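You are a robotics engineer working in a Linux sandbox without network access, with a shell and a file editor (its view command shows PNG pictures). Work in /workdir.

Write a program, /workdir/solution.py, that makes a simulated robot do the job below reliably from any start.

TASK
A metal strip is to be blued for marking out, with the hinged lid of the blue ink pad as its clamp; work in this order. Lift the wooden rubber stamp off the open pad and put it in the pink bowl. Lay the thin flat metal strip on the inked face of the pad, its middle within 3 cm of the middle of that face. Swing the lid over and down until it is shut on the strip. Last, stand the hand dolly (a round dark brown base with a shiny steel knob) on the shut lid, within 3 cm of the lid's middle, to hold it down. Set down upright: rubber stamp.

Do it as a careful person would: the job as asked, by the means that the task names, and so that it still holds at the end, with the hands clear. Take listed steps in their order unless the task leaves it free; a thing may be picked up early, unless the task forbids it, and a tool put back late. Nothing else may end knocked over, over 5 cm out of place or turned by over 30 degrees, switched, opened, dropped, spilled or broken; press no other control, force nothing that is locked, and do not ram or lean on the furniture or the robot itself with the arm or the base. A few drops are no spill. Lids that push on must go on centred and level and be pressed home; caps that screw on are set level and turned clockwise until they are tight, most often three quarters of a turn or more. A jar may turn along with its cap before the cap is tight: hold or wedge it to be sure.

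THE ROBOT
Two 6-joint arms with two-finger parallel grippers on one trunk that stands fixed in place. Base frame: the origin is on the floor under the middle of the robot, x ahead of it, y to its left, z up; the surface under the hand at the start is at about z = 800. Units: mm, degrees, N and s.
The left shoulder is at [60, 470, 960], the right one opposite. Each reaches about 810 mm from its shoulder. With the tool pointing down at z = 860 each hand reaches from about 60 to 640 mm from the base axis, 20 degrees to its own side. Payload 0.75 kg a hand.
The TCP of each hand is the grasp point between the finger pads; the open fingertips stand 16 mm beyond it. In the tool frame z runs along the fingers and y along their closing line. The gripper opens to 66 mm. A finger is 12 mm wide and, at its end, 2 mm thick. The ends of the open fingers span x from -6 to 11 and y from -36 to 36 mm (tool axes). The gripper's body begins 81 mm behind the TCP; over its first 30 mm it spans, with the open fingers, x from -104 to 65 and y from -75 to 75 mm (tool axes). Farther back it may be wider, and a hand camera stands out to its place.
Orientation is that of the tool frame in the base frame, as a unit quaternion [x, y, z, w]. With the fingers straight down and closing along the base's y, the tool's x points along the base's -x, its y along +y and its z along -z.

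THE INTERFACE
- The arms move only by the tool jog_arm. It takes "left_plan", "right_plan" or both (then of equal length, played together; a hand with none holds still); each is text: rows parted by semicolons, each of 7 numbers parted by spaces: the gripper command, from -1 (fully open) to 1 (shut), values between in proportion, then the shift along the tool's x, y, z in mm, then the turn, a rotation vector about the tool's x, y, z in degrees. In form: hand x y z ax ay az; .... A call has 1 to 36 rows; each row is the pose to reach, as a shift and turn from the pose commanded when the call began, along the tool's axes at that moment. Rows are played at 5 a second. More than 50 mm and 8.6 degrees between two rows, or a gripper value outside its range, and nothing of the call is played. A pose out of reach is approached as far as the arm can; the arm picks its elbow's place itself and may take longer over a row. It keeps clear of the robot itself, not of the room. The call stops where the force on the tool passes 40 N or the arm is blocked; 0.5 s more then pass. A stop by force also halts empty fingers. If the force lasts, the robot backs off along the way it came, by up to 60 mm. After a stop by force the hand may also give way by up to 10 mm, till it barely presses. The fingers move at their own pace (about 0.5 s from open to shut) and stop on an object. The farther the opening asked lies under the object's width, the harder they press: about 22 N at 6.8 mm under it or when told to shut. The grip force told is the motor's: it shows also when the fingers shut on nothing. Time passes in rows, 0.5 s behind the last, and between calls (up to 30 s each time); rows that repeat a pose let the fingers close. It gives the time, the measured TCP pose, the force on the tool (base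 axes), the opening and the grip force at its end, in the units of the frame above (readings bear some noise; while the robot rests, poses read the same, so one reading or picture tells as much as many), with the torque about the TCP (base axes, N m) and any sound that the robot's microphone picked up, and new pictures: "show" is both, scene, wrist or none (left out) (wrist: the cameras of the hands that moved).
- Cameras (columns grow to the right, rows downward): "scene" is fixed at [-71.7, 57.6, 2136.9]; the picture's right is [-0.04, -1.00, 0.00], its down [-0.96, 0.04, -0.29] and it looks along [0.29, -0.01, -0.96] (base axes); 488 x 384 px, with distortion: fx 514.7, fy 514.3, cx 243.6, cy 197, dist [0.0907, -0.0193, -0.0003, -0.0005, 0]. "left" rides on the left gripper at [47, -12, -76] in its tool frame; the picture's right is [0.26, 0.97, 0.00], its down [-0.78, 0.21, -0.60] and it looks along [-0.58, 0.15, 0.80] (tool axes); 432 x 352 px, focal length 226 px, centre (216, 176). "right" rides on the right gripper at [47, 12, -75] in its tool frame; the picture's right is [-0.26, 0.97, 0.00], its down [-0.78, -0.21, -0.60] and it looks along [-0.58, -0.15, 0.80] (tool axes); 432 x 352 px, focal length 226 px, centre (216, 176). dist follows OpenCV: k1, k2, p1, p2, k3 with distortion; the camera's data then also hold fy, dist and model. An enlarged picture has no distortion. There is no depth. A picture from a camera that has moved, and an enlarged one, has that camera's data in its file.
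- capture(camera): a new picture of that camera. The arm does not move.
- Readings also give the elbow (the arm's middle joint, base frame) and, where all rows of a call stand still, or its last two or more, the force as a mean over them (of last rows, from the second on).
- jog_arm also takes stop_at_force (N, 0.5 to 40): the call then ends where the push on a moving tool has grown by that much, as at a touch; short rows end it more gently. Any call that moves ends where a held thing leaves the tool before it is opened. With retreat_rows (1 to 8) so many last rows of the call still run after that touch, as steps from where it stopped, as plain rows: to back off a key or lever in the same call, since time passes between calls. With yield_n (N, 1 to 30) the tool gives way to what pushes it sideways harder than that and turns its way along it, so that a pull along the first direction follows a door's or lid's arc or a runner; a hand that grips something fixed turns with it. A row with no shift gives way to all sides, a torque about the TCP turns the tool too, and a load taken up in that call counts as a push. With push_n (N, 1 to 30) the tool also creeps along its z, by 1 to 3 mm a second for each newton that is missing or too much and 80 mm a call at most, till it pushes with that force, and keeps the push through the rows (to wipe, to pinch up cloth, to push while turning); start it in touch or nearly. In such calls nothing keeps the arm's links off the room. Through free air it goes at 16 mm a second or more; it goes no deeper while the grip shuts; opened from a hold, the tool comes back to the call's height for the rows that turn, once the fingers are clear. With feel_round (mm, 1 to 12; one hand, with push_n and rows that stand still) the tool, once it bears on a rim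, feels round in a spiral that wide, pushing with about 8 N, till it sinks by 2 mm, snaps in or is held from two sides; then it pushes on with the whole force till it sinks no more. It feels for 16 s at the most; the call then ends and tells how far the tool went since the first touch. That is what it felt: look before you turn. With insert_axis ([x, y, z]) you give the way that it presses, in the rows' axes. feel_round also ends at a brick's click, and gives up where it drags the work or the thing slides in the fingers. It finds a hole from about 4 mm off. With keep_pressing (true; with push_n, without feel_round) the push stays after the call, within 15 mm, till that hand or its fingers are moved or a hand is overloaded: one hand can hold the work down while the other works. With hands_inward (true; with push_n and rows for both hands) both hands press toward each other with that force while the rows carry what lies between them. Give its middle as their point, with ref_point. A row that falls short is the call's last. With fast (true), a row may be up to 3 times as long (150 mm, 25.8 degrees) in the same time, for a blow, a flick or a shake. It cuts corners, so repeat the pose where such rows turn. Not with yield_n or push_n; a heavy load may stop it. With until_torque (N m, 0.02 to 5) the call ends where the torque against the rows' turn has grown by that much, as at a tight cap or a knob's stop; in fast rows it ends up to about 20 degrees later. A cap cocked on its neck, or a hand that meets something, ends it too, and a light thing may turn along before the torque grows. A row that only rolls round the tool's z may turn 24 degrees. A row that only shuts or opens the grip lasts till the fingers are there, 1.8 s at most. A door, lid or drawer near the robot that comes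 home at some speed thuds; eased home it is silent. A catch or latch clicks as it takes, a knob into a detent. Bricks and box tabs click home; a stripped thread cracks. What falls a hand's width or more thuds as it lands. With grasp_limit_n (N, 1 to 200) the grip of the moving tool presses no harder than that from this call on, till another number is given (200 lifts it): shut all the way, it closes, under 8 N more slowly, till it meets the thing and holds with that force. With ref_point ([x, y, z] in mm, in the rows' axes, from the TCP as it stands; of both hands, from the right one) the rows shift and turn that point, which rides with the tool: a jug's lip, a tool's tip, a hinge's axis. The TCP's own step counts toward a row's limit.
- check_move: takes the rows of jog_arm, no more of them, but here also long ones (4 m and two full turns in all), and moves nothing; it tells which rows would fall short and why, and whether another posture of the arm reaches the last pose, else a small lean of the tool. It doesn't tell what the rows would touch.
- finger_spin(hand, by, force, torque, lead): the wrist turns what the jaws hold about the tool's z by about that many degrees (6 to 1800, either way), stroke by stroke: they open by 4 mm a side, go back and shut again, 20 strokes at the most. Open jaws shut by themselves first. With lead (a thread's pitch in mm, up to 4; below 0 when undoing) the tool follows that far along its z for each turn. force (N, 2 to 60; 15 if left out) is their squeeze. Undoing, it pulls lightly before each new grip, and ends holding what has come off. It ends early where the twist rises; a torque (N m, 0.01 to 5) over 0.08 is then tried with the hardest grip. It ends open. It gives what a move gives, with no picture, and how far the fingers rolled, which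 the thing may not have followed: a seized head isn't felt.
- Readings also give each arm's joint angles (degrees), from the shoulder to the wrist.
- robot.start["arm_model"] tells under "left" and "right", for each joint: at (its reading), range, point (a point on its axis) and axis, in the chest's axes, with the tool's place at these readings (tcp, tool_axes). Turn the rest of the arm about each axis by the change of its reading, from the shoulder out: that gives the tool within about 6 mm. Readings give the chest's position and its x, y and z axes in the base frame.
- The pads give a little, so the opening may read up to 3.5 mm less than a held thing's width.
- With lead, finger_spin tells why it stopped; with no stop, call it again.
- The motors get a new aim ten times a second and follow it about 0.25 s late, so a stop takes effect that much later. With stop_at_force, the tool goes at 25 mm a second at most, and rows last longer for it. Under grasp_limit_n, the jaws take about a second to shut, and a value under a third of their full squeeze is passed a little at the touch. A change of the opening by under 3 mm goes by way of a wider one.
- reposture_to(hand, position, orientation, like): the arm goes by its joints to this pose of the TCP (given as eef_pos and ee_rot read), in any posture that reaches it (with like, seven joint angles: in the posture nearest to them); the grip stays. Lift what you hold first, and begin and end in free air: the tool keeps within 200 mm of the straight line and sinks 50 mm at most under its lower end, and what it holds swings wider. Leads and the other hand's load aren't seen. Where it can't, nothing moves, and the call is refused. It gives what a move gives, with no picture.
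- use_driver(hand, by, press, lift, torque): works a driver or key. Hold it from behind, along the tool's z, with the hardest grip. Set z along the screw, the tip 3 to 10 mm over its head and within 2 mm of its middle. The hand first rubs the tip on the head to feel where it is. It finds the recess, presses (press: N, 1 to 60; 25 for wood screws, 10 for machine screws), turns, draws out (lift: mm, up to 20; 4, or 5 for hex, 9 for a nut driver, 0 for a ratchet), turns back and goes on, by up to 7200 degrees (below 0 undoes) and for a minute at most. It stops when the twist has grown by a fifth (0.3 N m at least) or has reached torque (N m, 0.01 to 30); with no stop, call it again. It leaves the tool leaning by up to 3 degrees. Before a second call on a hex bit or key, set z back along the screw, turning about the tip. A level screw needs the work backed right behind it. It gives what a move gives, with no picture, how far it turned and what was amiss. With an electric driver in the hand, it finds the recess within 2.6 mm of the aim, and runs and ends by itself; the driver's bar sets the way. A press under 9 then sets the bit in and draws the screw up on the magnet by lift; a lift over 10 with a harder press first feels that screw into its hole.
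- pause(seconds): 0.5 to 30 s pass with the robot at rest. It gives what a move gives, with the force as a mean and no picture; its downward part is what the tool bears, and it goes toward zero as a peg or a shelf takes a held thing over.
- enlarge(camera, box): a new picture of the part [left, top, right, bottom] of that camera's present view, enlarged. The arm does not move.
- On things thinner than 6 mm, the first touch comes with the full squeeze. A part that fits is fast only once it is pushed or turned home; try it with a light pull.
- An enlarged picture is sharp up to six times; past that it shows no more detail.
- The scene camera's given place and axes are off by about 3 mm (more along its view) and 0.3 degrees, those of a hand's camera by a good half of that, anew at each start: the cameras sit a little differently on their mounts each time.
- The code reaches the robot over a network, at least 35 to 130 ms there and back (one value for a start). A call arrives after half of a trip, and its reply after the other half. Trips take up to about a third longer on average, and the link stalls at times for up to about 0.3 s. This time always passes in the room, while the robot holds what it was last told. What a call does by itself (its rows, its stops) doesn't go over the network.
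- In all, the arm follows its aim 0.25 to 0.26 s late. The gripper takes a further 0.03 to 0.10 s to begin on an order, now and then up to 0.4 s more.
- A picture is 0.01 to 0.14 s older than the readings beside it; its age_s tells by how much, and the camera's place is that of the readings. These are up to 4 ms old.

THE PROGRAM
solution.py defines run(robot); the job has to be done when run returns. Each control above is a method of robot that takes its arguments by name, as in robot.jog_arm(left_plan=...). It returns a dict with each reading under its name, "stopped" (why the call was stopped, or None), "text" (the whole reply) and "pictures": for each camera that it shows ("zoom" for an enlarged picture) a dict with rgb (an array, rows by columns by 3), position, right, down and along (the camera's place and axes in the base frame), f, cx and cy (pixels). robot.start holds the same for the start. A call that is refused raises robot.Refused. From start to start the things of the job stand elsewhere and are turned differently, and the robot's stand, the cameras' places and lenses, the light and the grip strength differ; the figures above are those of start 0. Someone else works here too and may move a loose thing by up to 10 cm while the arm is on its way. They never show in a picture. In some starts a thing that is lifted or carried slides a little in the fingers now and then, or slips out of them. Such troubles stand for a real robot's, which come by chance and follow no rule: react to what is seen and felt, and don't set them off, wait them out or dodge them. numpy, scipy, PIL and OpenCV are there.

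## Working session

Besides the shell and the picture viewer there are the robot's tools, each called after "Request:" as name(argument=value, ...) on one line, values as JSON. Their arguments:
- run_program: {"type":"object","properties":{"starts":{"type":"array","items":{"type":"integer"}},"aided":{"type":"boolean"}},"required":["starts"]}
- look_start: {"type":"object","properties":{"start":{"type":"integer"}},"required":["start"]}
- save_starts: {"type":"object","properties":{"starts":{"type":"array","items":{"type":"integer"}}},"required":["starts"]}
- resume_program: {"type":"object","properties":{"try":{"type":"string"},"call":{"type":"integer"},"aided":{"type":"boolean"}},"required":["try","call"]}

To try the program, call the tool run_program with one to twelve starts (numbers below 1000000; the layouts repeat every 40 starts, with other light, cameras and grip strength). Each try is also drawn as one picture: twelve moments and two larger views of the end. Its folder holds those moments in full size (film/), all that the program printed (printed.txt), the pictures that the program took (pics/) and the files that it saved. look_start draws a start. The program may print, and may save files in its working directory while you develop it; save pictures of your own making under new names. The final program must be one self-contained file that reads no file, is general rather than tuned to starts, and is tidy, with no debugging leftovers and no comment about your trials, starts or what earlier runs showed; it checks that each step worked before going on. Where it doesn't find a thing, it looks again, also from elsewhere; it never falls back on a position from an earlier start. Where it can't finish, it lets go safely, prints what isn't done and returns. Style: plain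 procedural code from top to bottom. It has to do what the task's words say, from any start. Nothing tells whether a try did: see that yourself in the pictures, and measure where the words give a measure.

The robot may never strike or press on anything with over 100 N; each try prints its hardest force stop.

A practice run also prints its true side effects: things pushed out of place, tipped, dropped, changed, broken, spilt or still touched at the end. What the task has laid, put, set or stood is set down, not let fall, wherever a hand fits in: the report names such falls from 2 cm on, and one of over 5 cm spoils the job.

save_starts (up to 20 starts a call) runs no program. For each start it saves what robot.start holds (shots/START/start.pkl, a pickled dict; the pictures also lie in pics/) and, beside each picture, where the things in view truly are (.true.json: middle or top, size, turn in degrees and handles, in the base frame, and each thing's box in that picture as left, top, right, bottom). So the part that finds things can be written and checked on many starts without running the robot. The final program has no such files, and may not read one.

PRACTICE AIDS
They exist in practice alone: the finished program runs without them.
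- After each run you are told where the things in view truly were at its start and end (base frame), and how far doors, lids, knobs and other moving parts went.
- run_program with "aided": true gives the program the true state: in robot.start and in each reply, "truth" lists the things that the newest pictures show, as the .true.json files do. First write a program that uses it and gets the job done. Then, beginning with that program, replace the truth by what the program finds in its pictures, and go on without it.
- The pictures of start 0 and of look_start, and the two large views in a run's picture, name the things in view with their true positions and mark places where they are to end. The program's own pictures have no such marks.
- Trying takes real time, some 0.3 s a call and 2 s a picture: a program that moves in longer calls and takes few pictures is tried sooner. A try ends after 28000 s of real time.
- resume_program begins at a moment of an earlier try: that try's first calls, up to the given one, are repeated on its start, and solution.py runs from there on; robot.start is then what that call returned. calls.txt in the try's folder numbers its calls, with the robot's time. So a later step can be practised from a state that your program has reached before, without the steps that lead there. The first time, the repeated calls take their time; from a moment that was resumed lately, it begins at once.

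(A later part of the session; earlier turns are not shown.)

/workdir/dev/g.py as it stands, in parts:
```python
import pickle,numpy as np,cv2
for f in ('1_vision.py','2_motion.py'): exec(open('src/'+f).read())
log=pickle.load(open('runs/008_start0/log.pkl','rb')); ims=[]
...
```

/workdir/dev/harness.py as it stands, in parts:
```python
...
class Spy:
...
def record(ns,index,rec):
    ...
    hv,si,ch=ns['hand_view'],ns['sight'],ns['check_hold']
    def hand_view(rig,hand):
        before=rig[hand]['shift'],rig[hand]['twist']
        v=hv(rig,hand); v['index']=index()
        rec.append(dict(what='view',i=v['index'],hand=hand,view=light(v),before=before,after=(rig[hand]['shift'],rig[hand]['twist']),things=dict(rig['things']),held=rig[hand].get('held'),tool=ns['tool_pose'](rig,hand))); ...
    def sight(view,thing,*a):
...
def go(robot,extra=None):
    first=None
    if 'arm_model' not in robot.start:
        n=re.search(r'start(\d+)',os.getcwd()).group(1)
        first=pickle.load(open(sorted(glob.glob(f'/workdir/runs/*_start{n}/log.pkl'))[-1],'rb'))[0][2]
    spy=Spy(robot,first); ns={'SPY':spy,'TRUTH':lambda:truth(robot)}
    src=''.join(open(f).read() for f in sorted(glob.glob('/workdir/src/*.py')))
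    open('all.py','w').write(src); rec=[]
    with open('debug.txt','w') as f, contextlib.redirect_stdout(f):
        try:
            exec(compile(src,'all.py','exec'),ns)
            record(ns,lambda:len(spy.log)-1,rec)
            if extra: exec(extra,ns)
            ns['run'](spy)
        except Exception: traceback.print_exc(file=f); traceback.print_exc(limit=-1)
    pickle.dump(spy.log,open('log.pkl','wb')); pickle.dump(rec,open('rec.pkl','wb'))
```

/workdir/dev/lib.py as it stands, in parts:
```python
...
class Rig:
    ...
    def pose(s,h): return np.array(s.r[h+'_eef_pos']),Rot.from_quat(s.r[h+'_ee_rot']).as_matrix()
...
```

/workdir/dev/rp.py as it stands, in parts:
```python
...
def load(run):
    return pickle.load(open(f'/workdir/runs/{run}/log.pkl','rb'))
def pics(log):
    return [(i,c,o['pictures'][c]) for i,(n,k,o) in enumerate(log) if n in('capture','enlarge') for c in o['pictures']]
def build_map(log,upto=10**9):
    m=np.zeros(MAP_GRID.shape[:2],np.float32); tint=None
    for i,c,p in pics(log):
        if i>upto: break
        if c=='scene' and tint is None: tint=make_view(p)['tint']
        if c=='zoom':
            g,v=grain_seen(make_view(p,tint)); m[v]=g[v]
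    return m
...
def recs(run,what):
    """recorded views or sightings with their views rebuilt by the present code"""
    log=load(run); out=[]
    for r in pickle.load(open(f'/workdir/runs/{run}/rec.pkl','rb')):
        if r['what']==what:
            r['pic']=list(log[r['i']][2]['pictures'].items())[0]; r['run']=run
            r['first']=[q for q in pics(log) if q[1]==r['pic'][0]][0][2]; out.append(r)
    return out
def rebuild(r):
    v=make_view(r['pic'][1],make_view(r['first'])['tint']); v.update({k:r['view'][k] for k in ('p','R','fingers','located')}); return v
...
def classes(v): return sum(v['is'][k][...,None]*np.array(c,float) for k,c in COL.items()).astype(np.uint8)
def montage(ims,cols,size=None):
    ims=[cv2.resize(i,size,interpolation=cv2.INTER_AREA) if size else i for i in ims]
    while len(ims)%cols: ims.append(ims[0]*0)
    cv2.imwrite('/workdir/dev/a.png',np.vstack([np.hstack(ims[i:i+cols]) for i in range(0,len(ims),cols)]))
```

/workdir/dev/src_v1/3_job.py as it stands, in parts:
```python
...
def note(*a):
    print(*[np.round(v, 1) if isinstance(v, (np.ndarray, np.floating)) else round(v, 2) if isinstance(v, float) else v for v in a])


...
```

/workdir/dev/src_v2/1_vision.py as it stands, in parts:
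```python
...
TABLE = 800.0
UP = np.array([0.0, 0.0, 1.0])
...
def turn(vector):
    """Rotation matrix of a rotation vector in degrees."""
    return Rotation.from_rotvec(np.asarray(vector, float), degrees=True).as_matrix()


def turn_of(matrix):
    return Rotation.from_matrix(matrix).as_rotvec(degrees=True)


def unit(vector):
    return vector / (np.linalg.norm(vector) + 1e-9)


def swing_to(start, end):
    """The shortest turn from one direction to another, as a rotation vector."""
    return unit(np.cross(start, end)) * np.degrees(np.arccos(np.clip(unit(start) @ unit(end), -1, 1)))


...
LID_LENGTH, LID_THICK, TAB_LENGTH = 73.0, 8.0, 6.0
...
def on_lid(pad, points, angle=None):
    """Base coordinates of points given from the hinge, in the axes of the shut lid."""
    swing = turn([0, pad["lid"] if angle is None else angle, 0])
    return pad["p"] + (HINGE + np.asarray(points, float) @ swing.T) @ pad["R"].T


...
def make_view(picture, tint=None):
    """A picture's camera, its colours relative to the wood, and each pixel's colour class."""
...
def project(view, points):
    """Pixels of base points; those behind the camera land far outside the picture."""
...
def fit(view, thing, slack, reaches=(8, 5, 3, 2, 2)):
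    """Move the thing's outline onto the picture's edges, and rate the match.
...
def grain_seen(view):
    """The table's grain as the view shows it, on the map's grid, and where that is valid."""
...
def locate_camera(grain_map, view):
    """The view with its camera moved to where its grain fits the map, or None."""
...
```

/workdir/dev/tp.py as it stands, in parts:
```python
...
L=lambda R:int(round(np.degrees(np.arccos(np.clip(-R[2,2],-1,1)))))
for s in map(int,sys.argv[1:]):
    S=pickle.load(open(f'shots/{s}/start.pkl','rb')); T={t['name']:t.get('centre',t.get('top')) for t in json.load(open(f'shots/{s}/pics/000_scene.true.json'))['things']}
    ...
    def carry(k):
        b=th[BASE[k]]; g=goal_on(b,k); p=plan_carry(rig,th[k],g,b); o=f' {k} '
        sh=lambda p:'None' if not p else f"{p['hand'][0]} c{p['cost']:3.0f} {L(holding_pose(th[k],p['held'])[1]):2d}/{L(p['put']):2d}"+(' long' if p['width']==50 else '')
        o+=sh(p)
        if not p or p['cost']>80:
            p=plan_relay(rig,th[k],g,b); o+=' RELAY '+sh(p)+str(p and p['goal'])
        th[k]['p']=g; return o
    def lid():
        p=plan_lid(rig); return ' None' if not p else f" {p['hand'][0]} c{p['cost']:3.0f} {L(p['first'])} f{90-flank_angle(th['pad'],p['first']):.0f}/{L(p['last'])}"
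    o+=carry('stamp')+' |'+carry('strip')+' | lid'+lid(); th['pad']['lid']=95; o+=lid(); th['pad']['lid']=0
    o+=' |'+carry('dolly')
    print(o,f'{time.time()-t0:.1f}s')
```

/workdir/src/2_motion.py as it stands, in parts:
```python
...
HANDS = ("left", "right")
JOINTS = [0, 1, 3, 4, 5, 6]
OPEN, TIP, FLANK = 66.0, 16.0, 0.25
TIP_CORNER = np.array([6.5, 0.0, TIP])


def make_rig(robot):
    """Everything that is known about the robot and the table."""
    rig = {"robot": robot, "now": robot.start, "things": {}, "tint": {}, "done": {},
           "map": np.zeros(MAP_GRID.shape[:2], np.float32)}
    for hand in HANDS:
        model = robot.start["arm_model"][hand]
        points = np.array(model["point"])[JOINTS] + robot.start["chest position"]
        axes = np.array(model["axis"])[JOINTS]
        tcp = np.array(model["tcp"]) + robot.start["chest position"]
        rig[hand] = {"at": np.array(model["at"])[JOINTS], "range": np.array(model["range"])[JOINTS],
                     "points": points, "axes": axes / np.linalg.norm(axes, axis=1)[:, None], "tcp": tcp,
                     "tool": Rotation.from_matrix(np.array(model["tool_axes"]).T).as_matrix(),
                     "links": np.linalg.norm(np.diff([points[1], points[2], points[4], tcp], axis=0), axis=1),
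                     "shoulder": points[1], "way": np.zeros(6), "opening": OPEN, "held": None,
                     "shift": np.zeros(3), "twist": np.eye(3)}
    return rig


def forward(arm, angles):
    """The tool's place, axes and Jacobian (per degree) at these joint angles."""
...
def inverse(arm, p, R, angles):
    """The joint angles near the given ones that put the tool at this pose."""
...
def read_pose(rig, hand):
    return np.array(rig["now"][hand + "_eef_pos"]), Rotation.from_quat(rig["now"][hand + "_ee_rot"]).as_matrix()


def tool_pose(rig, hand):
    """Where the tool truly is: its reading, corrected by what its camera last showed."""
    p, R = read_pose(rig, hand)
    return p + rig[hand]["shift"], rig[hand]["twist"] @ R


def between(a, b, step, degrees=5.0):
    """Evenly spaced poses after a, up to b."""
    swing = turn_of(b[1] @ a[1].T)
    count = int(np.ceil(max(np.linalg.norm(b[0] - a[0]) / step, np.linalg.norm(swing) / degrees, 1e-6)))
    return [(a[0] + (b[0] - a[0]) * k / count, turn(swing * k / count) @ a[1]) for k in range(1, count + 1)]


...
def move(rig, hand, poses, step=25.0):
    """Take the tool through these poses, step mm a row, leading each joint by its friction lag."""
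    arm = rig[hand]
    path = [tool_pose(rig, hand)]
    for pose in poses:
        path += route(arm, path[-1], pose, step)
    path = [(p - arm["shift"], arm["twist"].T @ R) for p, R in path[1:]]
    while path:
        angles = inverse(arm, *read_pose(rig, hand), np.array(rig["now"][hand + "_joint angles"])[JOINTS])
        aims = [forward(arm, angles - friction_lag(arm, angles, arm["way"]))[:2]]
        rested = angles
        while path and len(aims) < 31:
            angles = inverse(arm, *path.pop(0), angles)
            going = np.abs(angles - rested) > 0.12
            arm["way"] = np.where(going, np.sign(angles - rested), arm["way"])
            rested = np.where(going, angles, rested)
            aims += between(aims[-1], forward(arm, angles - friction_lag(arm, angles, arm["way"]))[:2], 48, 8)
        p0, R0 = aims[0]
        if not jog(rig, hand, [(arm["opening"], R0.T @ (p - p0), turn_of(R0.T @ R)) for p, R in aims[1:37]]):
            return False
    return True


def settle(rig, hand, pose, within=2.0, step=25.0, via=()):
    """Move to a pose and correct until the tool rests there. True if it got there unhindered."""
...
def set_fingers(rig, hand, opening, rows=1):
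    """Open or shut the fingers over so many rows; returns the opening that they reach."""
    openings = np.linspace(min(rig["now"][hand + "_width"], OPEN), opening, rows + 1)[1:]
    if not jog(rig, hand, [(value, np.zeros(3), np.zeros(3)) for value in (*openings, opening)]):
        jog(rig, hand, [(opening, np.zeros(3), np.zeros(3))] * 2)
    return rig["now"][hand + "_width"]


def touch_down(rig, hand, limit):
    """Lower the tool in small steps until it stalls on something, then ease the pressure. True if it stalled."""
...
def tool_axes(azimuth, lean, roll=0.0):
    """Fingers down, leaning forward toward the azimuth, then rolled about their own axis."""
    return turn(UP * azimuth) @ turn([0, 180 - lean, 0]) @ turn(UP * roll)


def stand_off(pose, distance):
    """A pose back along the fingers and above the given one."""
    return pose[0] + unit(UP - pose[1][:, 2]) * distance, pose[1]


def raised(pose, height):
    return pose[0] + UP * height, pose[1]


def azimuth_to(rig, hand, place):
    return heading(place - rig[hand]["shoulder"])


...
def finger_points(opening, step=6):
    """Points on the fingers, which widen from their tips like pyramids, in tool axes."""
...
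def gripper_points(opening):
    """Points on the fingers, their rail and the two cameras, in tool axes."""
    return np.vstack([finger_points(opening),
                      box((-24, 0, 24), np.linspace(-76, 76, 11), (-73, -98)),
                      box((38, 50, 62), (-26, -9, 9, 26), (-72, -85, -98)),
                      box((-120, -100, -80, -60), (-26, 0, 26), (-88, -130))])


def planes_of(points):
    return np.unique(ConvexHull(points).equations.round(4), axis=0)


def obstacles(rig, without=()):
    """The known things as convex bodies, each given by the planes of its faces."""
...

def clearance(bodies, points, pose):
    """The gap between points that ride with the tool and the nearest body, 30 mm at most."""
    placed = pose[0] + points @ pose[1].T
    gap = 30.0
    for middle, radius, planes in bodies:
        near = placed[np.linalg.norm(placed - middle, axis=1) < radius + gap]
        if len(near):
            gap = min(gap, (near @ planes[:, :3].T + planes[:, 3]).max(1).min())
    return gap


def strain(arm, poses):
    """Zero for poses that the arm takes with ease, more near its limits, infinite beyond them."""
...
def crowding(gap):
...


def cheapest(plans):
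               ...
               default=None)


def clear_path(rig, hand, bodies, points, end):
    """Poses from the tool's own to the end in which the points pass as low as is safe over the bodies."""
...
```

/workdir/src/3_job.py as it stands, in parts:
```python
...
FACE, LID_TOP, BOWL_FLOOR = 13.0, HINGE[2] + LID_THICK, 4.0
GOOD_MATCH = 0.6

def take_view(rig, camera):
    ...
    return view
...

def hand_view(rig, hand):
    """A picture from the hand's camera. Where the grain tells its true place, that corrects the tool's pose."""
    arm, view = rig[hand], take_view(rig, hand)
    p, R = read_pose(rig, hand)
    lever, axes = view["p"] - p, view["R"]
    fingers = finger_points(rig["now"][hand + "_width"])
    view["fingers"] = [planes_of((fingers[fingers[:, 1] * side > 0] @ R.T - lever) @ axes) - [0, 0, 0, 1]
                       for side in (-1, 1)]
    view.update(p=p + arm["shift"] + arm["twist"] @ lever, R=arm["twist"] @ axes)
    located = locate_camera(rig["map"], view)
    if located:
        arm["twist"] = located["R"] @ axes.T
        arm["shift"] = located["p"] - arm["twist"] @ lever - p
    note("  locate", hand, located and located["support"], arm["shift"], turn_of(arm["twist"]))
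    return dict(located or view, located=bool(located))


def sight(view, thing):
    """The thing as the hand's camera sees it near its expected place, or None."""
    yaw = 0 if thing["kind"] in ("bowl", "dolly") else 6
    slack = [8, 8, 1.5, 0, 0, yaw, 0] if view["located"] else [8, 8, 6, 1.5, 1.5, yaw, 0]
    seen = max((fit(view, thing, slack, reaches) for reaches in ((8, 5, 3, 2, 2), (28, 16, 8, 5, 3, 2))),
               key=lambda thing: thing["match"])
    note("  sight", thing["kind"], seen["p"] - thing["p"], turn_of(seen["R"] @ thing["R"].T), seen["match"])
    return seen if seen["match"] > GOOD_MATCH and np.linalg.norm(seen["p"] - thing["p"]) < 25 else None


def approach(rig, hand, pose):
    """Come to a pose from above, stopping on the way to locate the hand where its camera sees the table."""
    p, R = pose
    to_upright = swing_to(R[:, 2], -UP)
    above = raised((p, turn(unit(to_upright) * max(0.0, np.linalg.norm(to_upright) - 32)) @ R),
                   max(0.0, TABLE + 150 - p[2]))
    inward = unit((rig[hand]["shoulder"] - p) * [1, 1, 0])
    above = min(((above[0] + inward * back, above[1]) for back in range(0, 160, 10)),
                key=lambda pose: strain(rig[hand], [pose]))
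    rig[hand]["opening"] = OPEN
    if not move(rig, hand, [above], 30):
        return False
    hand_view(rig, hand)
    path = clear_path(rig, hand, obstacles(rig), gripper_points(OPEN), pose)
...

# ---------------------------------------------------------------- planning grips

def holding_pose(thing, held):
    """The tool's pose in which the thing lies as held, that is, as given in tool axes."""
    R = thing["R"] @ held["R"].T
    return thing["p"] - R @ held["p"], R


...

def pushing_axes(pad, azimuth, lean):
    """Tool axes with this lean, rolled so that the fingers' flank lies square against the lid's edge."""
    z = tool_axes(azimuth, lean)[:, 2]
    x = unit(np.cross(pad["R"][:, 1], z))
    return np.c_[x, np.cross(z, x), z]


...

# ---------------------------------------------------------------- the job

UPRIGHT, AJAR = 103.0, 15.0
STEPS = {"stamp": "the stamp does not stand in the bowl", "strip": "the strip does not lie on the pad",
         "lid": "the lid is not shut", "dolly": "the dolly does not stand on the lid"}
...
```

View /workdir/dev/a.png

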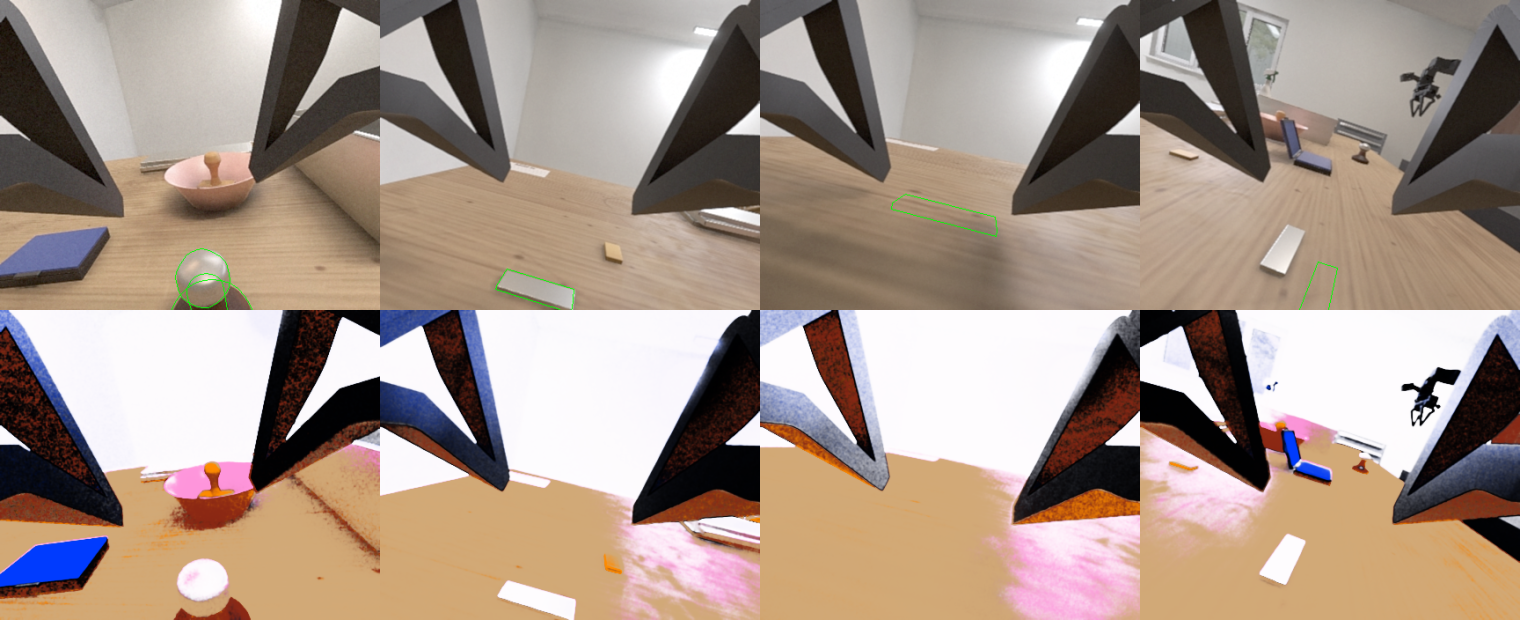

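```bash
cd /workdir && cat > dev/x.py <<'E'
exec(open('dev/rp.py').read())
runs=[p.split('/')[-2] for p in sorted(glob.glob('runs/*/rec.pkl'))]
res={}
W=np.array([1,1,1,3,3,3.])
for run in runs:
    log=load(run); rig=make_rig(types.SimpleNamespace(start=log[0][2])); data={'left':[],'right':[]}
    for r in pickle.load(open(f'runs/{run}/rec.pkl','rb')):
        if r['what']=='view' and r['view']['located']:
            h=r['hand']; now=[o for n,k,o in log[:r['i']] if 'left_eef_pos' in o][-1]
            q=np.array(now[h+'_joint angles'])[JOINTS]; p,R,J=forward(rig[h],q)
            M=np.zeros((6,6)); M[:3,:3]=R; M[3:,3:]=R
            data[h].append((q,J,M,np.r_[r['after'][0],turn_of(r['after'][1])]))
    for h,D in data.items():
        for k in range(len(D)):
            q,J,M,e=D[k]
            if k and np.abs(q-D[k-1][0]).max()<25: continue
            P={'zero':e*0}
            if k:
                P['cart']=D[k-1][3]; P['joint']=J@np.linalg.solve(D[k-1][1],D[k-1][3])
                for name,sj,sm in (('reg',1.5,0.01),('reg+mount',1.5,1)):
                    A=np.vstack([np.c_[d[1]*sj,d[2]*np.array([2,2,2,.3,.3,.3])*sm]*W[:,None] for d in D[:k]]); b=np.concatenate([d[3]*W for d in D[:k]])
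                    x=np.linalg.solve(A.T@A/2.5**2+np.eye(12),A.T@b/2.5**2)
                    P[name]=np.c_[J*sj,M*np.array([2,2,2,.3,.3,.3])*sm]@x
            for n,v in P.items(): res.setdefault(n,[]).append([np.linalg.norm((e-v)[:3]),np.linalg.norm((e-v)[3:])])
        if D:
            A=np.vstack([d[1]*W[:,None] for d in D]); b=np.concatenate([d[3]*W for d in D]); x=np.linalg.lstsq(A,b,rcond=None)[0]
            print(run,h,len(D),x,'rms',((A@x-b).reshape(-1,6)/W).std(0))
for n,v in res.items(): v=np.array(v); print(n,len(v),'mean',v.mean(0),'max',v.max(0))
E
python3 dev/x.py
```

```text
017_start0 left 18 [ 0.5  0.3 -1.   0.7 -0.6 -1.6] rms [0.9 0.9 0.2 0.1 0.1 0.1]
017_start0 right 5 [-0.6  0.3 -0.3 -0.3  1.6  1.7] rms [1.8 0.4 0.4 0.1 0.1 0.1]
017_start6 left 24 [-0.9 -0.7  1.1  2.6 -0.3  1.9] rms [0.8 1.1 0.9 0.2 0.1 0.1]
017_start6 right 6 [ 0.7  0.7 -0.6 -2.1  0.6  0.2] rms [0.6 1.2 0.4 0.1 0.  0.2]
018_start42 left 6 [ 1.3 -1.7  3.3 -2.  -2.6 -2.5] rms [0.9 1.1 0.2 0.1 0.  0.5]
018_start42 right 19 [ 0.2  1.1 -2.  -0.4  1.8 -2.4] rms [1.6 0.9 0.8 0.2 0.1 0.2]
018_start45 left 11 [ 0.5  0.6 -1.6 -0.8 -0.3  0.2] rms [1.  0.9 0.2 0.1 0.  0. ]
018_start45 right 5 [-0.   1.2 -2.  -2.1  1.6 -0.5] rms [1.2 2.  0.8 0.1 0.1 0.1]
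018_start48 left 15 [ 0.9  1.7 -2.6 -2.1  1.8  3.5] rms [0.8 1.7 1.  0.1 0.1 0.1]
018_start48 right 6 [ 0.6 -0.7  1.1 -3.  -0.2  1.8] rms [0.4 0.5 0.7 0.1 0.2 0.1]
018_start58 left 19 [-0.3  1.2 -2.  -0.1  1.3 -3.1] rms [0.9 1.  0.8 0.1 0.1 0.2]
018_start58 right 5 [-1.  -0.1  0.   1.9  0.8 -3.3] rms [1.6 1.1 0.5 0.2 0.2 0.2]
018_start65 right 5 [-0.7  0.1 -0.6  0.5  1.2 -4.8] rms [0.4 0.2 0.3 0.1 0.  0.1]
018_start66 left 3 [ 2.6  2.9 -4.6 -7.5  5.   5.6] rms [2.1 0.4 1.3 0.1 0.4 0.2]
018_start66 right 5 [-0.3  0.2 -0.5 -0.5  0.5 -1. ] rms [1.1 0.2 0.4 0.1 0.1 0.1]
018_start74 left 4 [ 0.7 -1.1  1.8 -2.6 -0.5 -1.9] rms [0.3 2.1 0.7 0.2 0.1 0.3]
018_start74 right 5 [-0.9  0.7 -1.3  3.2  1.  -0.1] rms [0.7 0.6 0.3 0.1 0.1 0.1]
018_start75 left 12 [ 0.1 -2.4  3.8 -0.3 -3.2  1.9] rms [2.5 4.  2.  0.3 0.1 0.1]
018_start75 right 17 [ 1.2  0.9 -0.9 -2.5 -0.2  4.1] rms [1.3 1.2 0.9 0.1 0.1 0.1]
zero 74 mean [6.5 3.1] max [16.7  6.7]
cart 55 mean [3.1 1. ] max [10.   2.9]
joint 55 mean [4.3 0.7] max [39.2  4.1]
reg 55 mean [2.7 0.6] max [10.   2.5]
reg+mount 55 mean [2.  0.4] max [7.3 2.1]
```

```bash
cd /workdir && cat > dev/x.py <<'E'
exec(open('dev/rp.py').read())
run='018_start66'; log=load(run); ims=[]
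for r in [r for r in recs(run,'view') if r['hand']=='left'][:5]:
    v=rebuild(r); m=build_map(log,r['i']); raw=make_view(r['pic'][1],v['tint'])
    L=locate_camera(m,raw)
    print(r['i'],r['view']['located'],r['after'][0],turn_of(r['after'][1]),'| from zero:',L and (L['support'],L['p']-raw['p'],turn_of(L['R']@raw['R'].T)),'valid',grain_seen(raw)[1].sum(), 'cam',raw['p'])
    if r['i'] in(39,52,54):
        g,val=grain_seen(raw); ims.append(np.dstack([np.clip(128+m*1500,0,255),np.clip(128+g*1500,0,255),np.clip(128+g*1500,0,255)]).astype(np.uint8)[450:950,250:750])
montage(ims,3)
E
python3 dev/x.py
```

```text
37 True [ 3.4 -6.5  1.8] [ 5.4 -1.4  3.6] | from zero: (365, array([  3.5, -14.8,  -1.7]), array([ 5.4, -1.4,  3.6])) valid 64568 cam [539.  158.4 983.1]
39 True [  5.4 -15.8  -0.1] [ 4.3 -1.4  1. ] | from zero: (166, array([  4.9, -17.6,  -2.5]), array([ 4.2, -1.4,  0.8])) valid 36975 cam [524.9 179.5 911.2]
42 True [  5.9 -17.    1. ] [ 4.1 -1.7  0.4] | from zero: None valid 14835 cam [552.4 186.1 842.9]
52 False [  5.9 -17.    1. ] [ 4.1 -1.7  0.4] | from zero: (110, array([-3.6, -6.9, -3.3]), array([ 6.9,  4.3, -0.2])) valid 69054 cam [564.1 364.2 978.6]
54 False [  5.9 -17.    1. ] [ 4.1 -1.7  0.4] | from zero: None valid 30852 cam [571.4 366.4 898.1]
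```

View /workdir/dev/a.png

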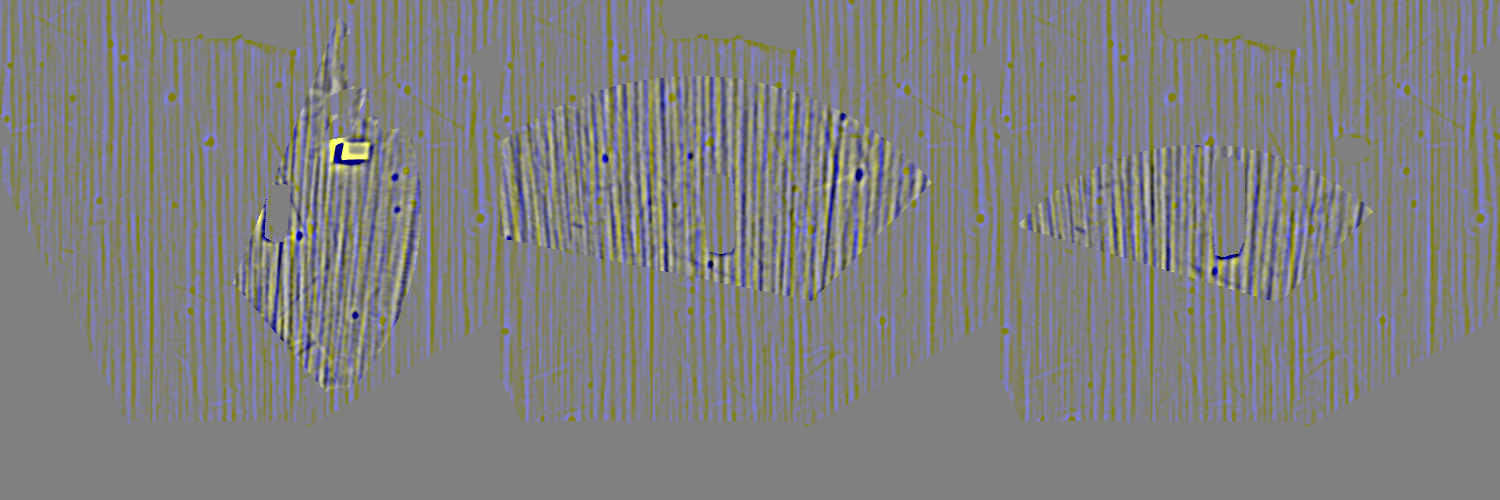

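```bash
cd /workdir && cat > dev/kf.py <<'E'
exec(open('dev/rp.py').read())
np.set_printoptions(precision=2)
runs=[p.split('/')[-2] for p in sorted(glob.glob('runs/*/rec.pkl'))]
SEQ=[]
for run in runs:
    log=load(run); rig=make_rig(types.SimpleNamespace(start=log[0][2])); data={'left':[],'right':[]}
    for r in pickle.load(open(f'runs/{run}/rec.pkl','rb')):
        if r['what']=='view' and r['view']['located']:
            h=r['hand']; now=[o for n,k,o in log[:r['i']] if 'left_eef_pos' in o][-1]
            q=np.array(now[h+'_joint angles'])[JOINTS]; p,R,J=forward(rig[h],q)
            data[h].append((q,np.c_[J,np.eye(6),np.kron(np.eye(2),R)],np.r_[r['after'][0],turn_of(r['after'][1])]))
    SEQ+=[d for d in data.values() if d]
def test(P,show=False):
    sd=np.r_[P[:6],[P[6]]*3,[P[7]]*3,[P[8]]*3,[P[9]]*3]; N=np.diag(np.repeat([P[10],P[11]],3)**2); out=[]; nll=0
    for D in SEQ:
        x=np.zeros(18); C=np.diag(sd**2); last=None
        for q,T,e in D:
            d=0 if last is None else np.abs(q-last).max()
            C=C+np.diag(np.r_[np.zeros(6),[P[12]]*3,[P[13]]*3,np.zeros(6)]**2)
            S=T@C@T.T+N; v=e-T@x; nll+=5*np.log1p(v@np.linalg.solve(S,v)/4)+0.5*np.linalg.slogdet(S)[1]
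            K=C@T.T@np.linalg.inv(S); x=x+K@v; C=C-K@T@C
            out.append((d if last is not None else -1,np.linalg.norm(v[:3]),np.linalg.norm(v[3:]),np.linalg.norm((e-T@x)[:3]))); last=q
    o=np.array(out)
    if show:
        for n,m in (('first',o[:,0]<0),('near',(o[:,0]>=0)&(o[:,0]<25)),('far',o[:,0]>=25)): print(n,m.sum(),o[m,1:].mean(0),o[m,1:].max(0))
    return nll
from scipy.optimize import minimize
P=np.array([.6,.8,1.2,2.5,2.5,2.5,5,.3,2,.3,.6,.1,.7,.1]); test(P,True)
r=minimize(lambda l:test(np.exp(l)),np.log(P),method='L-BFGS-B',options=dict(maxiter=40)); print(np.exp(r.x)); test(np.exp(r.x),True)
E
python3 dev/kf.py
```

```text
first 19 [6.38 3.11 0.07] [10.91  6.66  0.22]
near 116 [0.74 0.13 0.21] [4.27 0.5  0.62]
far 55 [1.52 0.24 0.28] [4.8  0.73 0.85]
[0.44 0.14 0.11 1.9  1.01 2.15 3.77 0.14 1.24 0.09 0.3  0.05 0.04 0.01]
first 19 [6.38 3.11 0.04] [10.91  6.66  0.11]
near 116 [0.72 0.13 0.43] [3.52 0.53 1.19]
far 55 [1.36 0.23 0.5 ] [4.02 0.83 1.32]
```

```bash
cd /workdir && cat > dev/x.py <<'E'
exec(open('dev/rp.py').read())
log=load('018_start65'); P=pics(log); tint=make_view(P[0][2])['tint']
i,c,p=[q for q in P if q[0]>26 and q[1]=='zoom'][0]; v=make_view(p,tint)
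c=project(v,np.array([405.,85,810])); f=lambda im:cv2.resize(cv2.getRectSubPix(np.ascontiguousarray(im),(220,220),tuple(map(float,c))),(500,500),interpolation=cv2.INTER_CUBIC)
i,c2,p2=[q for q in P if q[0]==22][0]
montage([f(v['rgb'][:,:,::-1]),f(classes(v)),cv2.resize(p2['rgb'][::-1,::-1,::-1],(500,500))],3)
E
python3 dev/x.py
```

```text
(no output)
```

View /workdir/dev/a.png

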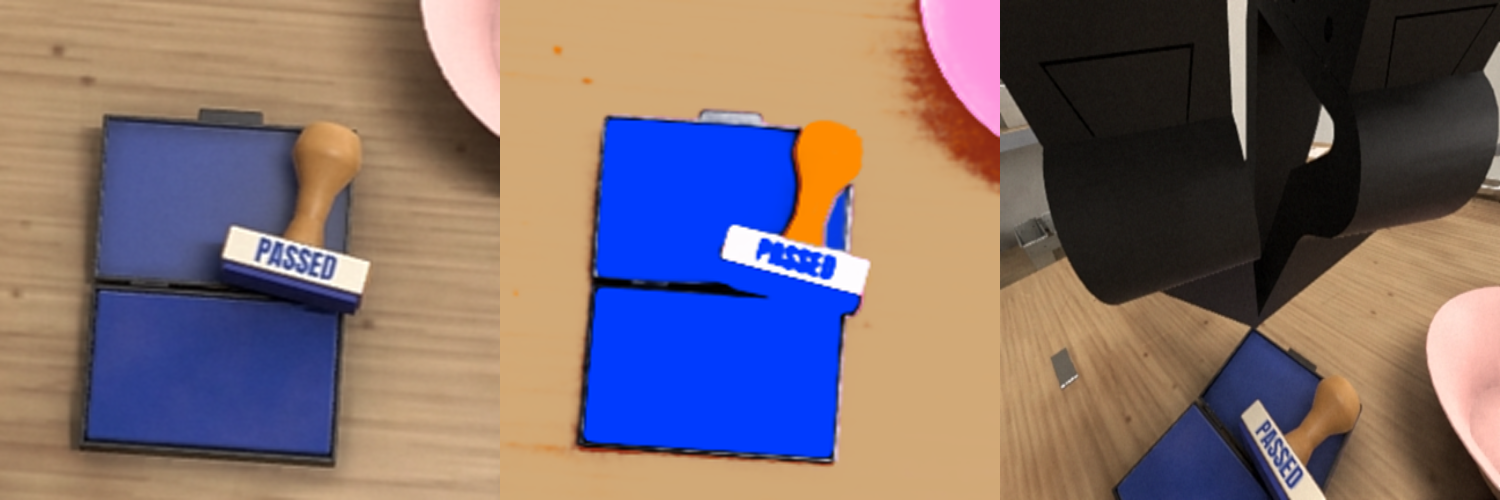

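```bash
cd /workdir && cat > dev/ed.py <<'E'
class Ed:
    def __init__(s,p): s.p='/workdir/src/'+p; s.s=open(s.p).read()
    def rep(s,a,b):
        assert s.s.count(a)>=1,a
        s.s=s.s.replace(a,b); s.save()
    def span(s,a,b,new):
        i=s.s.index(a); j=s.s.index(b,i) if b else len(s.s); s.s=s.s[:i]+new+s.s[j:]; s.save()
    def save(s): open(s.p,'w').write(s.s)
V,M,J=Ed('1_vision.py'),Ed('2_motion.py'),Ed('3_job.py')
E
python3 - <<'E'
exec(open('dev/ed.py').read())
M.rep('''                     "shift": np.zeros(3), "twist": np.eye(3)}''','''                     "errors": np.zeros(18), "doubt": np.diag(ERROR_SPREAD ** 2)}''')
M.rep('''TIP_CORNER = np.array([6.5, 0.0, TIP])
''','''TIP_CORNER = np.array([6.5, 0.0, TIP])
# Spreads of an arm's hidden errors: its joints' offsets, then shift and turn of the map and of its camera's mount.
ERROR_SPREAD = np.r_[0.6, 0.4, 0.4, 2.2, 1.5, 2.4, np.repeat([4.5, 0.2, 1.5, 0.15], 3)]
ERROR_DRIFT = np.repeat([0.0, 0.0, 0.3, 0.04, 0.0, 0.0], 3)
LOCATING_NOISE = np.repeat([0.4, 0.07], 3)
''')
M.span("def tool_pose(","def between(",'''def read_angles(rig, hand):
    return np.array(rig["now"][hand + "_joint angles"])[JOINTS]


def error_terms(arm, angles):
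    """How each hidden error shifts and turns the tool at these joint angles."""
    _, R, jacobian = forward(arm, angles)
    return np.c_[jacobian, np.eye(6), np.kron(np.eye(2), R)]


def correction(arm, angles):
    """The shift and the turn from the tool's pose as read to its true one."""
    error = error_terms(arm, angles) @ arm["errors"]
    return error[:3], turn(error[3:])


def learn_errors(arm, angles, shift, twist):
    """Update the hidden errors by a measured correction, as a Kalman filter does."""
    terms, doubt = error_terms(arm, angles), arm["doubt"] + np.diag(ERROR_DRIFT ** 2)
    gain = doubt @ terms.T @ np.linalg.inv(terms @ doubt @ terms.T + np.diag(LOCATING_NOISE ** 2))
    arm["errors"] = arm["errors"] + gain @ (np.r_[shift, turn_of(twist)] - terms @ arm["errors"])
    arm["doubt"] = doubt - gain @ terms @ doubt


def tool_pose(rig, hand):
    """Where the tool truly is."""
    (p, R), (shift, twist) = read_pose(rig, hand), correction(rig[hand], read_angles(rig, hand))
    return p + shift, twist @ R


''')
M.rep('''    path = [(p - arm["shift"], arm["twist"].T @ R) for p, R in path[1:]]
''','''    del path[0]
''')
M.rep('''np.array(rig["now"][hand + "_joint angles"])[JOINTS])
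        aims''','''read_angles(rig, hand))
        aims''')
M.rep('''            angles = inverse(arm, *path.pop(0), angles)
''','''            (p, R), (shift, twist) = path.pop(0), correction(arm, angles)
            angles = inverse(arm, p - shift, twist.T @ R, angles)
''')
M.rep('''def raised(pose''','''def backed(pose, distance):
    return pose[0] - pose[1][:, 2] * distance, pose[1]


def raised(pose''')
M.rep('''    gap = 30.0
    for middle''','''    gap = 30.0
    for middle''')
J.span("def hand_view(","# ---------------------------------------------------------------- planning grips",'''def hand_view(rig, hand):
    """A picture from the hand's camera. Where the grain tells its true place, the arm's errors are learnt from it."""
    arm, angles, view = rig[hand], read_angles(rig, hand), take_view(rig, hand)
    p, R = read_pose(rig, hand)
    lever, axes = view["p"] - p, view["R"]
    fingers = finger_points(rig["now"][hand + "_width"])
    view["fingers"] = [planes_of((fingers[fingers[:, 1] * side > 0] @ R.T - lever) @ axes) - [0, 0, 0, 1]
                       for side in (-1, 1)]
    shift, twist = correction(arm, angles)
    tilts = [(0, 0)] if arm["errors"].any() else [(0, 0), (4, 0), (-4, 0), (0, 4), (0, -4)]
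    for tilt in tilts:
        guess = turn([*tilt, 0]) @ twist
        located = locate_camera(rig["map"], dict(view, p=p + shift + guess @ lever, R=guess @ axes))
        if located:
            twist = located["R"] @ axes.T
            learn_errors(arm, angles, located["p"] - twist @ lever - p, twist)
            break
    note("  locate", hand, located and located["support"], correction(arm, angles)[0] - shift, correction(arm, angles)[0], turn_of(correction(arm, angles)[1]))
    shift, twist = correction(arm, angles)
    return dict(located or dict(view, p=p + shift + twist @ lever, R=twist @ axes), located=bool(located))


def sight(view, thing):
    """The thing as the hand's camera sees it near its expected place, or None."""
    yaw = 0 if thing["kind"] in ("bowl", "dolly") else 6
    slack = [8, 8, 1.5, 0, 0, yaw, 0] if view["located"] else [8, 8, 3, 0.5, 0.5, yaw, 0]
    seen = max((fit(view, thing, slack, reaches) for reaches in ((8, 5, 3, 2, 2), (28, 16, 8, 5, 3, 2))),
               key=lambda thing: thing["match"])
    note("  sight", thing["kind"], seen["p"] - thing["p"], turn_of(seen["R"] @ thing["R"].T), seen["match"])
    moved = np.linalg.norm(seen["p"] - thing["p"])
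    return seen if seen["match"] > (FAIR_MATCH if moved < 6 else GOOD_MATCH) and moved < 25 else None


def approach(rig, hand, pose):
    """Come to a pose from above, stopping on the way to locate the hand where its camera sees the table."""
    p, R = pose
    to_upright = swing_to(R[:, 2], -UP)
    above = raised((p, turn(unit(to_upright) * max(0.0, np.linalg.norm(to_upright) - 32)) @ R),
                   max(0.0, TABLE + 150 - p[2]))
    inward = unit((rig[hand]["shoulder"] - p) * [1, 1, 0])
    above = min(((above[0] + inward * back, above[1]) for back in range(0, 160, 10)),
                key=lambda pose: strain(rig[hand], [pose]))
    rig[hand]["opening"] = OPEN
    if not move(rig, hand, [above], 30):
        return False
    hand_view(rig, hand)
    path = clear_path(rig, hand, obstacles(rig), gripper_points(OPEN), pose)
    return settle(rig, hand, path[-1], 5, 20, path[1:-1])


''')
J.rep("GOOD_MATCH = 0.6","GOOD_MATCH, FAIR_MATCH = 0.6, 0.45")
J.span("def pushing_axes(","# ---------------------------------------------------------------- the job",'''UPRIGHT, AJAR = 100.0, 15.0
TAB = np.array([-LID_LENGTH - TAB_LENGTH, 0.0, LID_THICK])


def slope_of(pad, direction):
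    """The angle of the lid at which it is parallel to a direction that points down along it."""
    local = direction @ pad["R"]
    return np.degrees(np.arctan2(-local[2], local[0]))


def hook_path(pad, R):
    """Poses in which the open fingers straddle the lid's tab, and the far one draws the lid upright.

    That finger rises along the tab as it goes; a level pull would drag the light pad over the table.
    """
    parallel = slope_of(pad, R[:, 2])
    along, outward = (pad["R"] @ turn([0, parallel, 0])).T[[0, 2]]
    tip = R @ [2.5, OPEN / 2 * np.sign(R[:, 1] @ outward), TIP]
    across = np.radians(np.clip(pad["lid"] - parallel, 10, 90))
    overlap = np.clip(((OPEN - 3) * np.cos(across) - LID_THICK - 3) / np.sin(across), 10, 26)
    stages = [(0, -20, 12), (0, 4, 10), (0, overlap, 3), (-17, (overlap + 9) / 2, 0), (-34, 9, 0)]
    return [(on_lid(pad, TAB, pad["lid"] + swing) + along * past + outward * gap - tip, R) for swing, past, gap in stages]


def push_pose(pad, R, angle, overlap, gap):
    """The pose in which the shut fingers reach overlap mm past the lid's tab, gap mm off it."""
    flank = R @ [-FLANK, 0, 1]
    parallel = slope_of(pad, flank)
    offset = turn([0, min(angle - parallel, 0), 0]) @ (flank @ pad["R"]) * overlap + turn([0, min(angle, parallel), 0]) @ UP * gap
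    return on_lid(pad, TAB, angle) + pad["R"] @ offset - R @ TIP_CORNER, R


def push_path(pad, R):
    """Poses in which the shut fingers get behind the lid's tab and follow it down to just above the pad."""
    behind = [push_pose(pad, R, pad["lid"], 18, gap) for gap in (16, 4)]
    return [stand_off(behind[0], 25), *behind] + [
        push_pose(pad, R, pad["lid"] * (1 - share) + min(5, pad["lid"]) * share, 16 + 10 * share, 0)
        for share in np.linspace(0.1, 1, 10)]


def plan_lid(rig):
    """The hand and the tool's axes for the next stroke, with the fingers as steep as the arm allows."""
    pad, bodies = rig["things"]["pad"], obstacles(rig, ["pad", "lid", "strip"])
    hooking = pad["lid"] > UPRIGHT
    choices = []
    for hand in HANDS:
        for lean in range(0, 64, 4):
            for aside in range(-96, 97, 12) if lean else [0]:
                z = tool_axes(azimuth_to(rig, hand, pad["p"]) + aside, lean)[:, 2]
                square = unit(np.cross(pad["R"][:, 1], z))
                if hooking:
                    cost = 2 * max(0.0, pad["lid"] - 30 - slope_of(pad, z)) + lean / 2
                    choices += [(cost, hand, np.c_[np.cross(y, z), y, z]) for y in (square, -square)]
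                else:
                    cost = max(0.0, 90 - slope_of(pad, z)) / 2 + lean / 2
                    choices.append((cost, hand, np.c_[square, np.cross(z, square), z]))
    best, stroke, points = None, hook_path if hooking else push_path, gripper_points(OPEN if hooking else 0)
    for cost, hand, R in sorted(choices, key=lambda choice: choice[0]):
        if best and best["cost"] <= cost:
            break
        path = stroke(pad, R)
        cost += strain(rig[hand], path[:3] + path[:2:-3]) + shyness(rig, "lid", R)
        if np.isfinite(cost):
            cost += crowding(min(clearance(bodies, points, pose) for pose in path[::2]))
            best = cheapest([best, {"cost": cost, "hand": hand, "R": R, "stroke": stroke}])
    return best


def swing_lid(rig):
    """One stroke toward shutting the lid: hook it upright, or push it down from there."""
    plan, pad = plan_lid(rig), rig["things"]["pad"]
    if not plan:
        return
    hand, R, stroke = plan["hand"], plan["R"], plan["stroke"]
    note("lid", stroke.__name__, hand, plan["cost"], "z", R[:, 2] * 100, "x", R[:, 0] * 100, slope_of(pad, R[:, 2]), TRUTH())
    seen = approach(rig, hand, backed(stroke(pad, R)[0], 40)) and sight(hand_view(rig, hand), pad)
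    if not seen:
        rig["failed"].append(("lid", R))
        return
    if stroke is push_path:
        set_fingers(rig, hand, 0.0)
    path = stroke(seen, R)
    if settle(rig, hand, path[1], 2.5, 10, path[:1]):
        path = stroke(sight(hand_view(rig, hand), seen) or seen, R)
        settle(rig, hand, path[2], 1.5, 4)
        note("  start", tool_pose(rig, hand)[0] - path[2][0], TRUTH())
        if move(rig, hand, path[3:], 4 if stroke is push_path else 2.5) and stroke is push_path:
            rig["done"]["lid"] = touch_down(rig, hand, 18)
        note("  end", tool_pose(rig, hand)[0] - path[-1][0], TRUTH())
    move(rig, hand, [(stand_off if stroke is push_path else backed)(tool_pose(rig, hand), 50)], 12)
    rig[hand]["opening"] = OPEN


''')
J.rep("UPRIGHT, AJAR = 103.0, 15.0\n","")
J.rep('''def holding_pose(''','''def shyness(rig, task, R):
    """A cost for tool axes like those with which the same task has failed."""
    return 20 * sum(task == other and np.linalg.norm(turn_of(R @ axes.T)) < 20 for other, axes in rig["failed"])


def holding_pose(''')
M.rep('''"done": {},''','''"done": {}, "failed": [],''')
E
sed -i "s/before=rig\[hand\]\['shift'\],rig\[hand\]\['twist'\]/cor=lambda:ns['correction'](rig[hand],ns['read_angles'](rig,hand)); before=cor()/; s/after=(rig\[hand\]\['shift'\],rig\[hand\]\['twist'\])/after=cor()/" dev/harness.py
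python3 - <<'E'
s=open('/workdir/dev/tp.py').read()
i=s.index("    def lid():"); j=s.index("    o+=carry('stamp')")
s=s[:i]+'''    def lid():
        p=plan_lid(rig); return ' None' if not p else f" {p['hand'][0]} c{p['cost']:3.0f} {L(p['R'])} f{90-slope_of(th['pad'],p['R'][:,2]):.0f} xz{p['R'][2,0]:+.1f}"
    if LIDONLY:
        th.pop('stamp'); th.pop('strip'); o+=lid(); th['pad']['lid']=87; o+=' |'+lid(); th['pad']['lid']=170; o+=' |'+lid(); print(o,f'{time.time()-t0:.1f}s'); continue
'''+s[j:]
s=s.replace("for s in map(int,sys.argv[1:]):","LIDONLY=sys.argv[1]=='lid'\nfor s in map(int,sys.argv[1+LIDONLY:]):").replace("=95;","=87;")
open('/workdir/dev/tp.py','w').write(s)
E
cd /workdir; python3 dev/tp.py lid 0 1 2 4 6 9 10 14 18 22 25 26 27 34 35 38
```

```text
 0 l c  1 0 f0 xz-0.0 | l c  0 0 f0 xz-0.0 | l c 54 60 f-40 xz-0.6 0.1s
 1 l c 19 28 f2 xz-0.5 | l c 15 20 f9 xz-0.2 | l c126 36 f2 xz-0.6 0.3s
 2 r c 83 44 f23 xz-0.6 | r c 44 52 f30 xz-0.5 | r c223 48 f45 xz-0.2 0.6s
 4 l c 33 60 f-0 xz+0.9 | l c 29 40 f19 xz-0.3 | l c161 52 f15 xz+0.7 0.5s
 6 l c 97 48 f34 xz+0.5 | l c 46 52 f38 xz-0.6 | l c228 48 f44 xz+0.3 0.6s
 9 l c 43 44 f7 xz-0.7 | l c 31 52 f10 xz-0.2 | l c159 56 f11 xz+0.8 0.5s
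10 r c 22 44 f-7 xz-0.7 | r c 18 28 f9 xz-0.2 | l c133 48 f3 xz+0.7 0.4s
14 l c 17 28 f1 xz-0.5 | l c 16 32 f1 xz-0.0 | l c 96 60 f-18 xz-0.8 0.3s
18 l c 67 52 f17 xz+0.7 | l c 39 48 f26 xz-0.4 | l c196 52 f29 xz+0.6 0.6s
22 r c 23 44 f-2 xz-0.7 | r c 21 36 f7 xz-0.1 | r c159 24 f18 xz-0.3 0.4s
25 l c  1 0 f0 xz-0.0 | l c  0 0 f0 xz-0.0 | l c 42 60 f-44 xz-0.5 0.1s
26 r c 82 44 f23 xz-0.6 | r c 43 52 f30 xz-0.5 | r c222 48 f45 xz-0.2 0.6s
27 l c  1 0 f0 xz-0.0 | l c  0 0 f0 xz-0.0 | l c 42 60 f-44 xz-0.5 0.1s
34 r c 33 44 f-1 xz-0.7 | r c 24 40 f9 xz-0.2 | r c173 28 f24 xz-0.2 0.5s
35 l c 49 60 f1 xz+0.9 | l c 33 44 f22 xz-0.4 | l c177 48 f25 xz+0.6 0.5s
38 l c 69 52 f17 xz+0.7 | l c 41 52 f29 xz-0.5 | l c198 52 f29 xz+0.6 0.6s
```

```bash
cd /workdir && python3 - <<'E'
exec(open('dev/ed.py').read())
M.span("def clearance(","    for middle, radius",'''def clearance(bodies, points, pose):
    """The gap between points that ride with the tool and the nearest body, 30 mm at most.

    The table counts only for the gripper's own body: the fingers and their load may touch it.
    """
    placed = pose[0] + points @ pose[1].T
    gap = placed[points[:, 2] < -70, 2].min(initial=TABLE + 30) - TABLE
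''')
J.rep('cost = 2 * max(0.0, pad["lid"] - 30 - slope_of(pad, z)) + lean / 2','cost = 2 * max(0.0, pad["lid"] - 40 - slope_of(pad, z)) + lean ** 2 / 70')
J.rep('cost = max(0.0, 90 - slope_of(pad, z)) / 2 + lean / 2','cost = max(0.0, 90 - slope_of(pad, z)) / 2 + lean ** 2 / 70')
E
python3 dev/tp.py lid 0 1 2 4 6 9 18 35; for r in 018_start42 018_start58 017_start6 017_start0 018_start75; do c=$(grep "STEP lid 1" runs/$r/debug.txt | awk '{print $5}'); echo $r $c $(grep " $c s" runs/$r/calls.txt | head -1); done
```

```text
 0 l c  0 0 f0 xz-0.0 | l c  0 0 f0 xz-0.0 | l c 57 48 f-28 xz-0.6 0.2s
 1 l c  5 16 f10 xz-0.2 | l c 11 20 f9 xz-0.2 | l c107 36 f2 xz-0.6 0.3s
 2 r c 68 44 f23 xz-0.6 | r c 52 44 f41 xz-0.7 | None 0.6s
 4 l c 27 40 f10 xz-0.6 | l c 30 32 f25 xz-0.4 | l c147 40 f19 xz-0.6 0.5s
 6 l c 82 40 f32 xz-0.4 | l c 56 44 f43 xz-0.7 | None 0.6s
 9 l c 30 36 f14 xz-0.5 | l c 32 36 f27 xz-0.4 | l c149 40 f16 xz-0.6 0.5s
18 l c 56 40 f20 xz-0.5 | l c 44 40 f33 xz-0.5 | l c195 40 f33 xz-0.3 0.6s
35 l c 40 44 f12 xz+0.7 | l c 36 36 f29 xz-0.5 | l c164 40 f27 xz-0.5 0.5s
018_start42 84.1 63 84.1 s jog_arm
018_start58 81.4 65 81.4 s jog_arm
017_start6 117.3 90 117.3 s jog_arm
017_start0 88.5 56 88.5 s jog_arm
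018_start75 85.9 64 85.9 s jog_arm
```

Request:
resume_program(try="018_start42", call=63, aided=true)

```text
start 42: the program ran to its end; ended at 310 s after 154 calls; force stops 0; side effects: none; picture: runs/019_start42/film.png
truly, at the start (base frame, mm): rubber stamp middle [561.0, -50.0, 851.0], turned -90.0 degrees; pink bowl top [699.0, -232.0, 804.0], turned 154.0 degrees; aluminium offcut middle [582.0, 106.0, 801.0], turned -90.0 degrees; ink pad middle [571.0, -50.0, 806.0], turned -90.0 degrees; ink pad lid middle [632.0, -50.0, 841.0], turned to 120.6 degrees (shut 0.0, open 170.0); hand dolly middle [353.0, -182.0, 831.0], turned -114.0 degrees
truly, at the end (base frame, mm): rubber stamp middle [698.0, -233.0, 842.0], turned -108.0 degrees; pink bowl top [700.0, -232.0, 804.0], turned 154.0 degrees; aluminium offcut middle [557.0, -49.0, 814.0], turned -46.0 degrees; ink pad middle [565.0, -52.0, 806.0], turned -89.0 degrees; ink pad lid middle [564.0, -52.0, 817.0], turned to 1.0 degrees (shut 0.0, open 170.0); hand dolly middle [353.0, -182.0, 831.0], turned -114.0 degrees
truly, parts that move: ink pad lid turns from 0 (shut) to 170 (open) degrees: 120.6 at the start, 1 to 122.9 on the way, 1 at the end
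```

Request:
resume_program(try="017_start6", call=90, aided=true)

```text
start 6: the program ran to its end; ended at 207 s after 69 calls; force stops 0; side effects: none; picture: runs/020_start6/film.png
truly, at the start (base frame, mm): rubber stamp middle [624.0, 150.0, 851.0], turned -90.0 degrees; pink bowl top [595.0, -77.0, 804.0], turned -78.0 degrees; aluminium offcut middle [623.0, 285.0, 801.0], turned -90.0 degrees; ink pad middle [634.0, 150.0, 806.0], turned -90.0 degrees; ink pad lid middle [695.0, 150.0, 841.0], turned to 120.6 degrees (shut 0.0, open 170.0); hand dolly middle [478.0, 138.0, 831.0], turned 27.0 degrees; pink bowl middle [595.0, -77.0, 828.0], turned -78.0 degrees
truly, at the end (base frame, mm): rubber stamp middle [588.0, -79.0, 842.0], turned -126.0 degrees; ink pad middle [629.0, 151.0, 806.0], turned -90.0 degrees; ink pad lid middle [628.0, 151.0, 817.0], turned to 0.6 degrees (shut 0.0, open 170.0); hand dolly middle [627.0, 152.0, 850.0], turned 35.0 degrees
truly, parts that move: ink pad lid turns from 0 (shut) to 170 (open) degrees: 120.6 at the start, 0.3 to 121.2 on the way, 0.6 at the end
```

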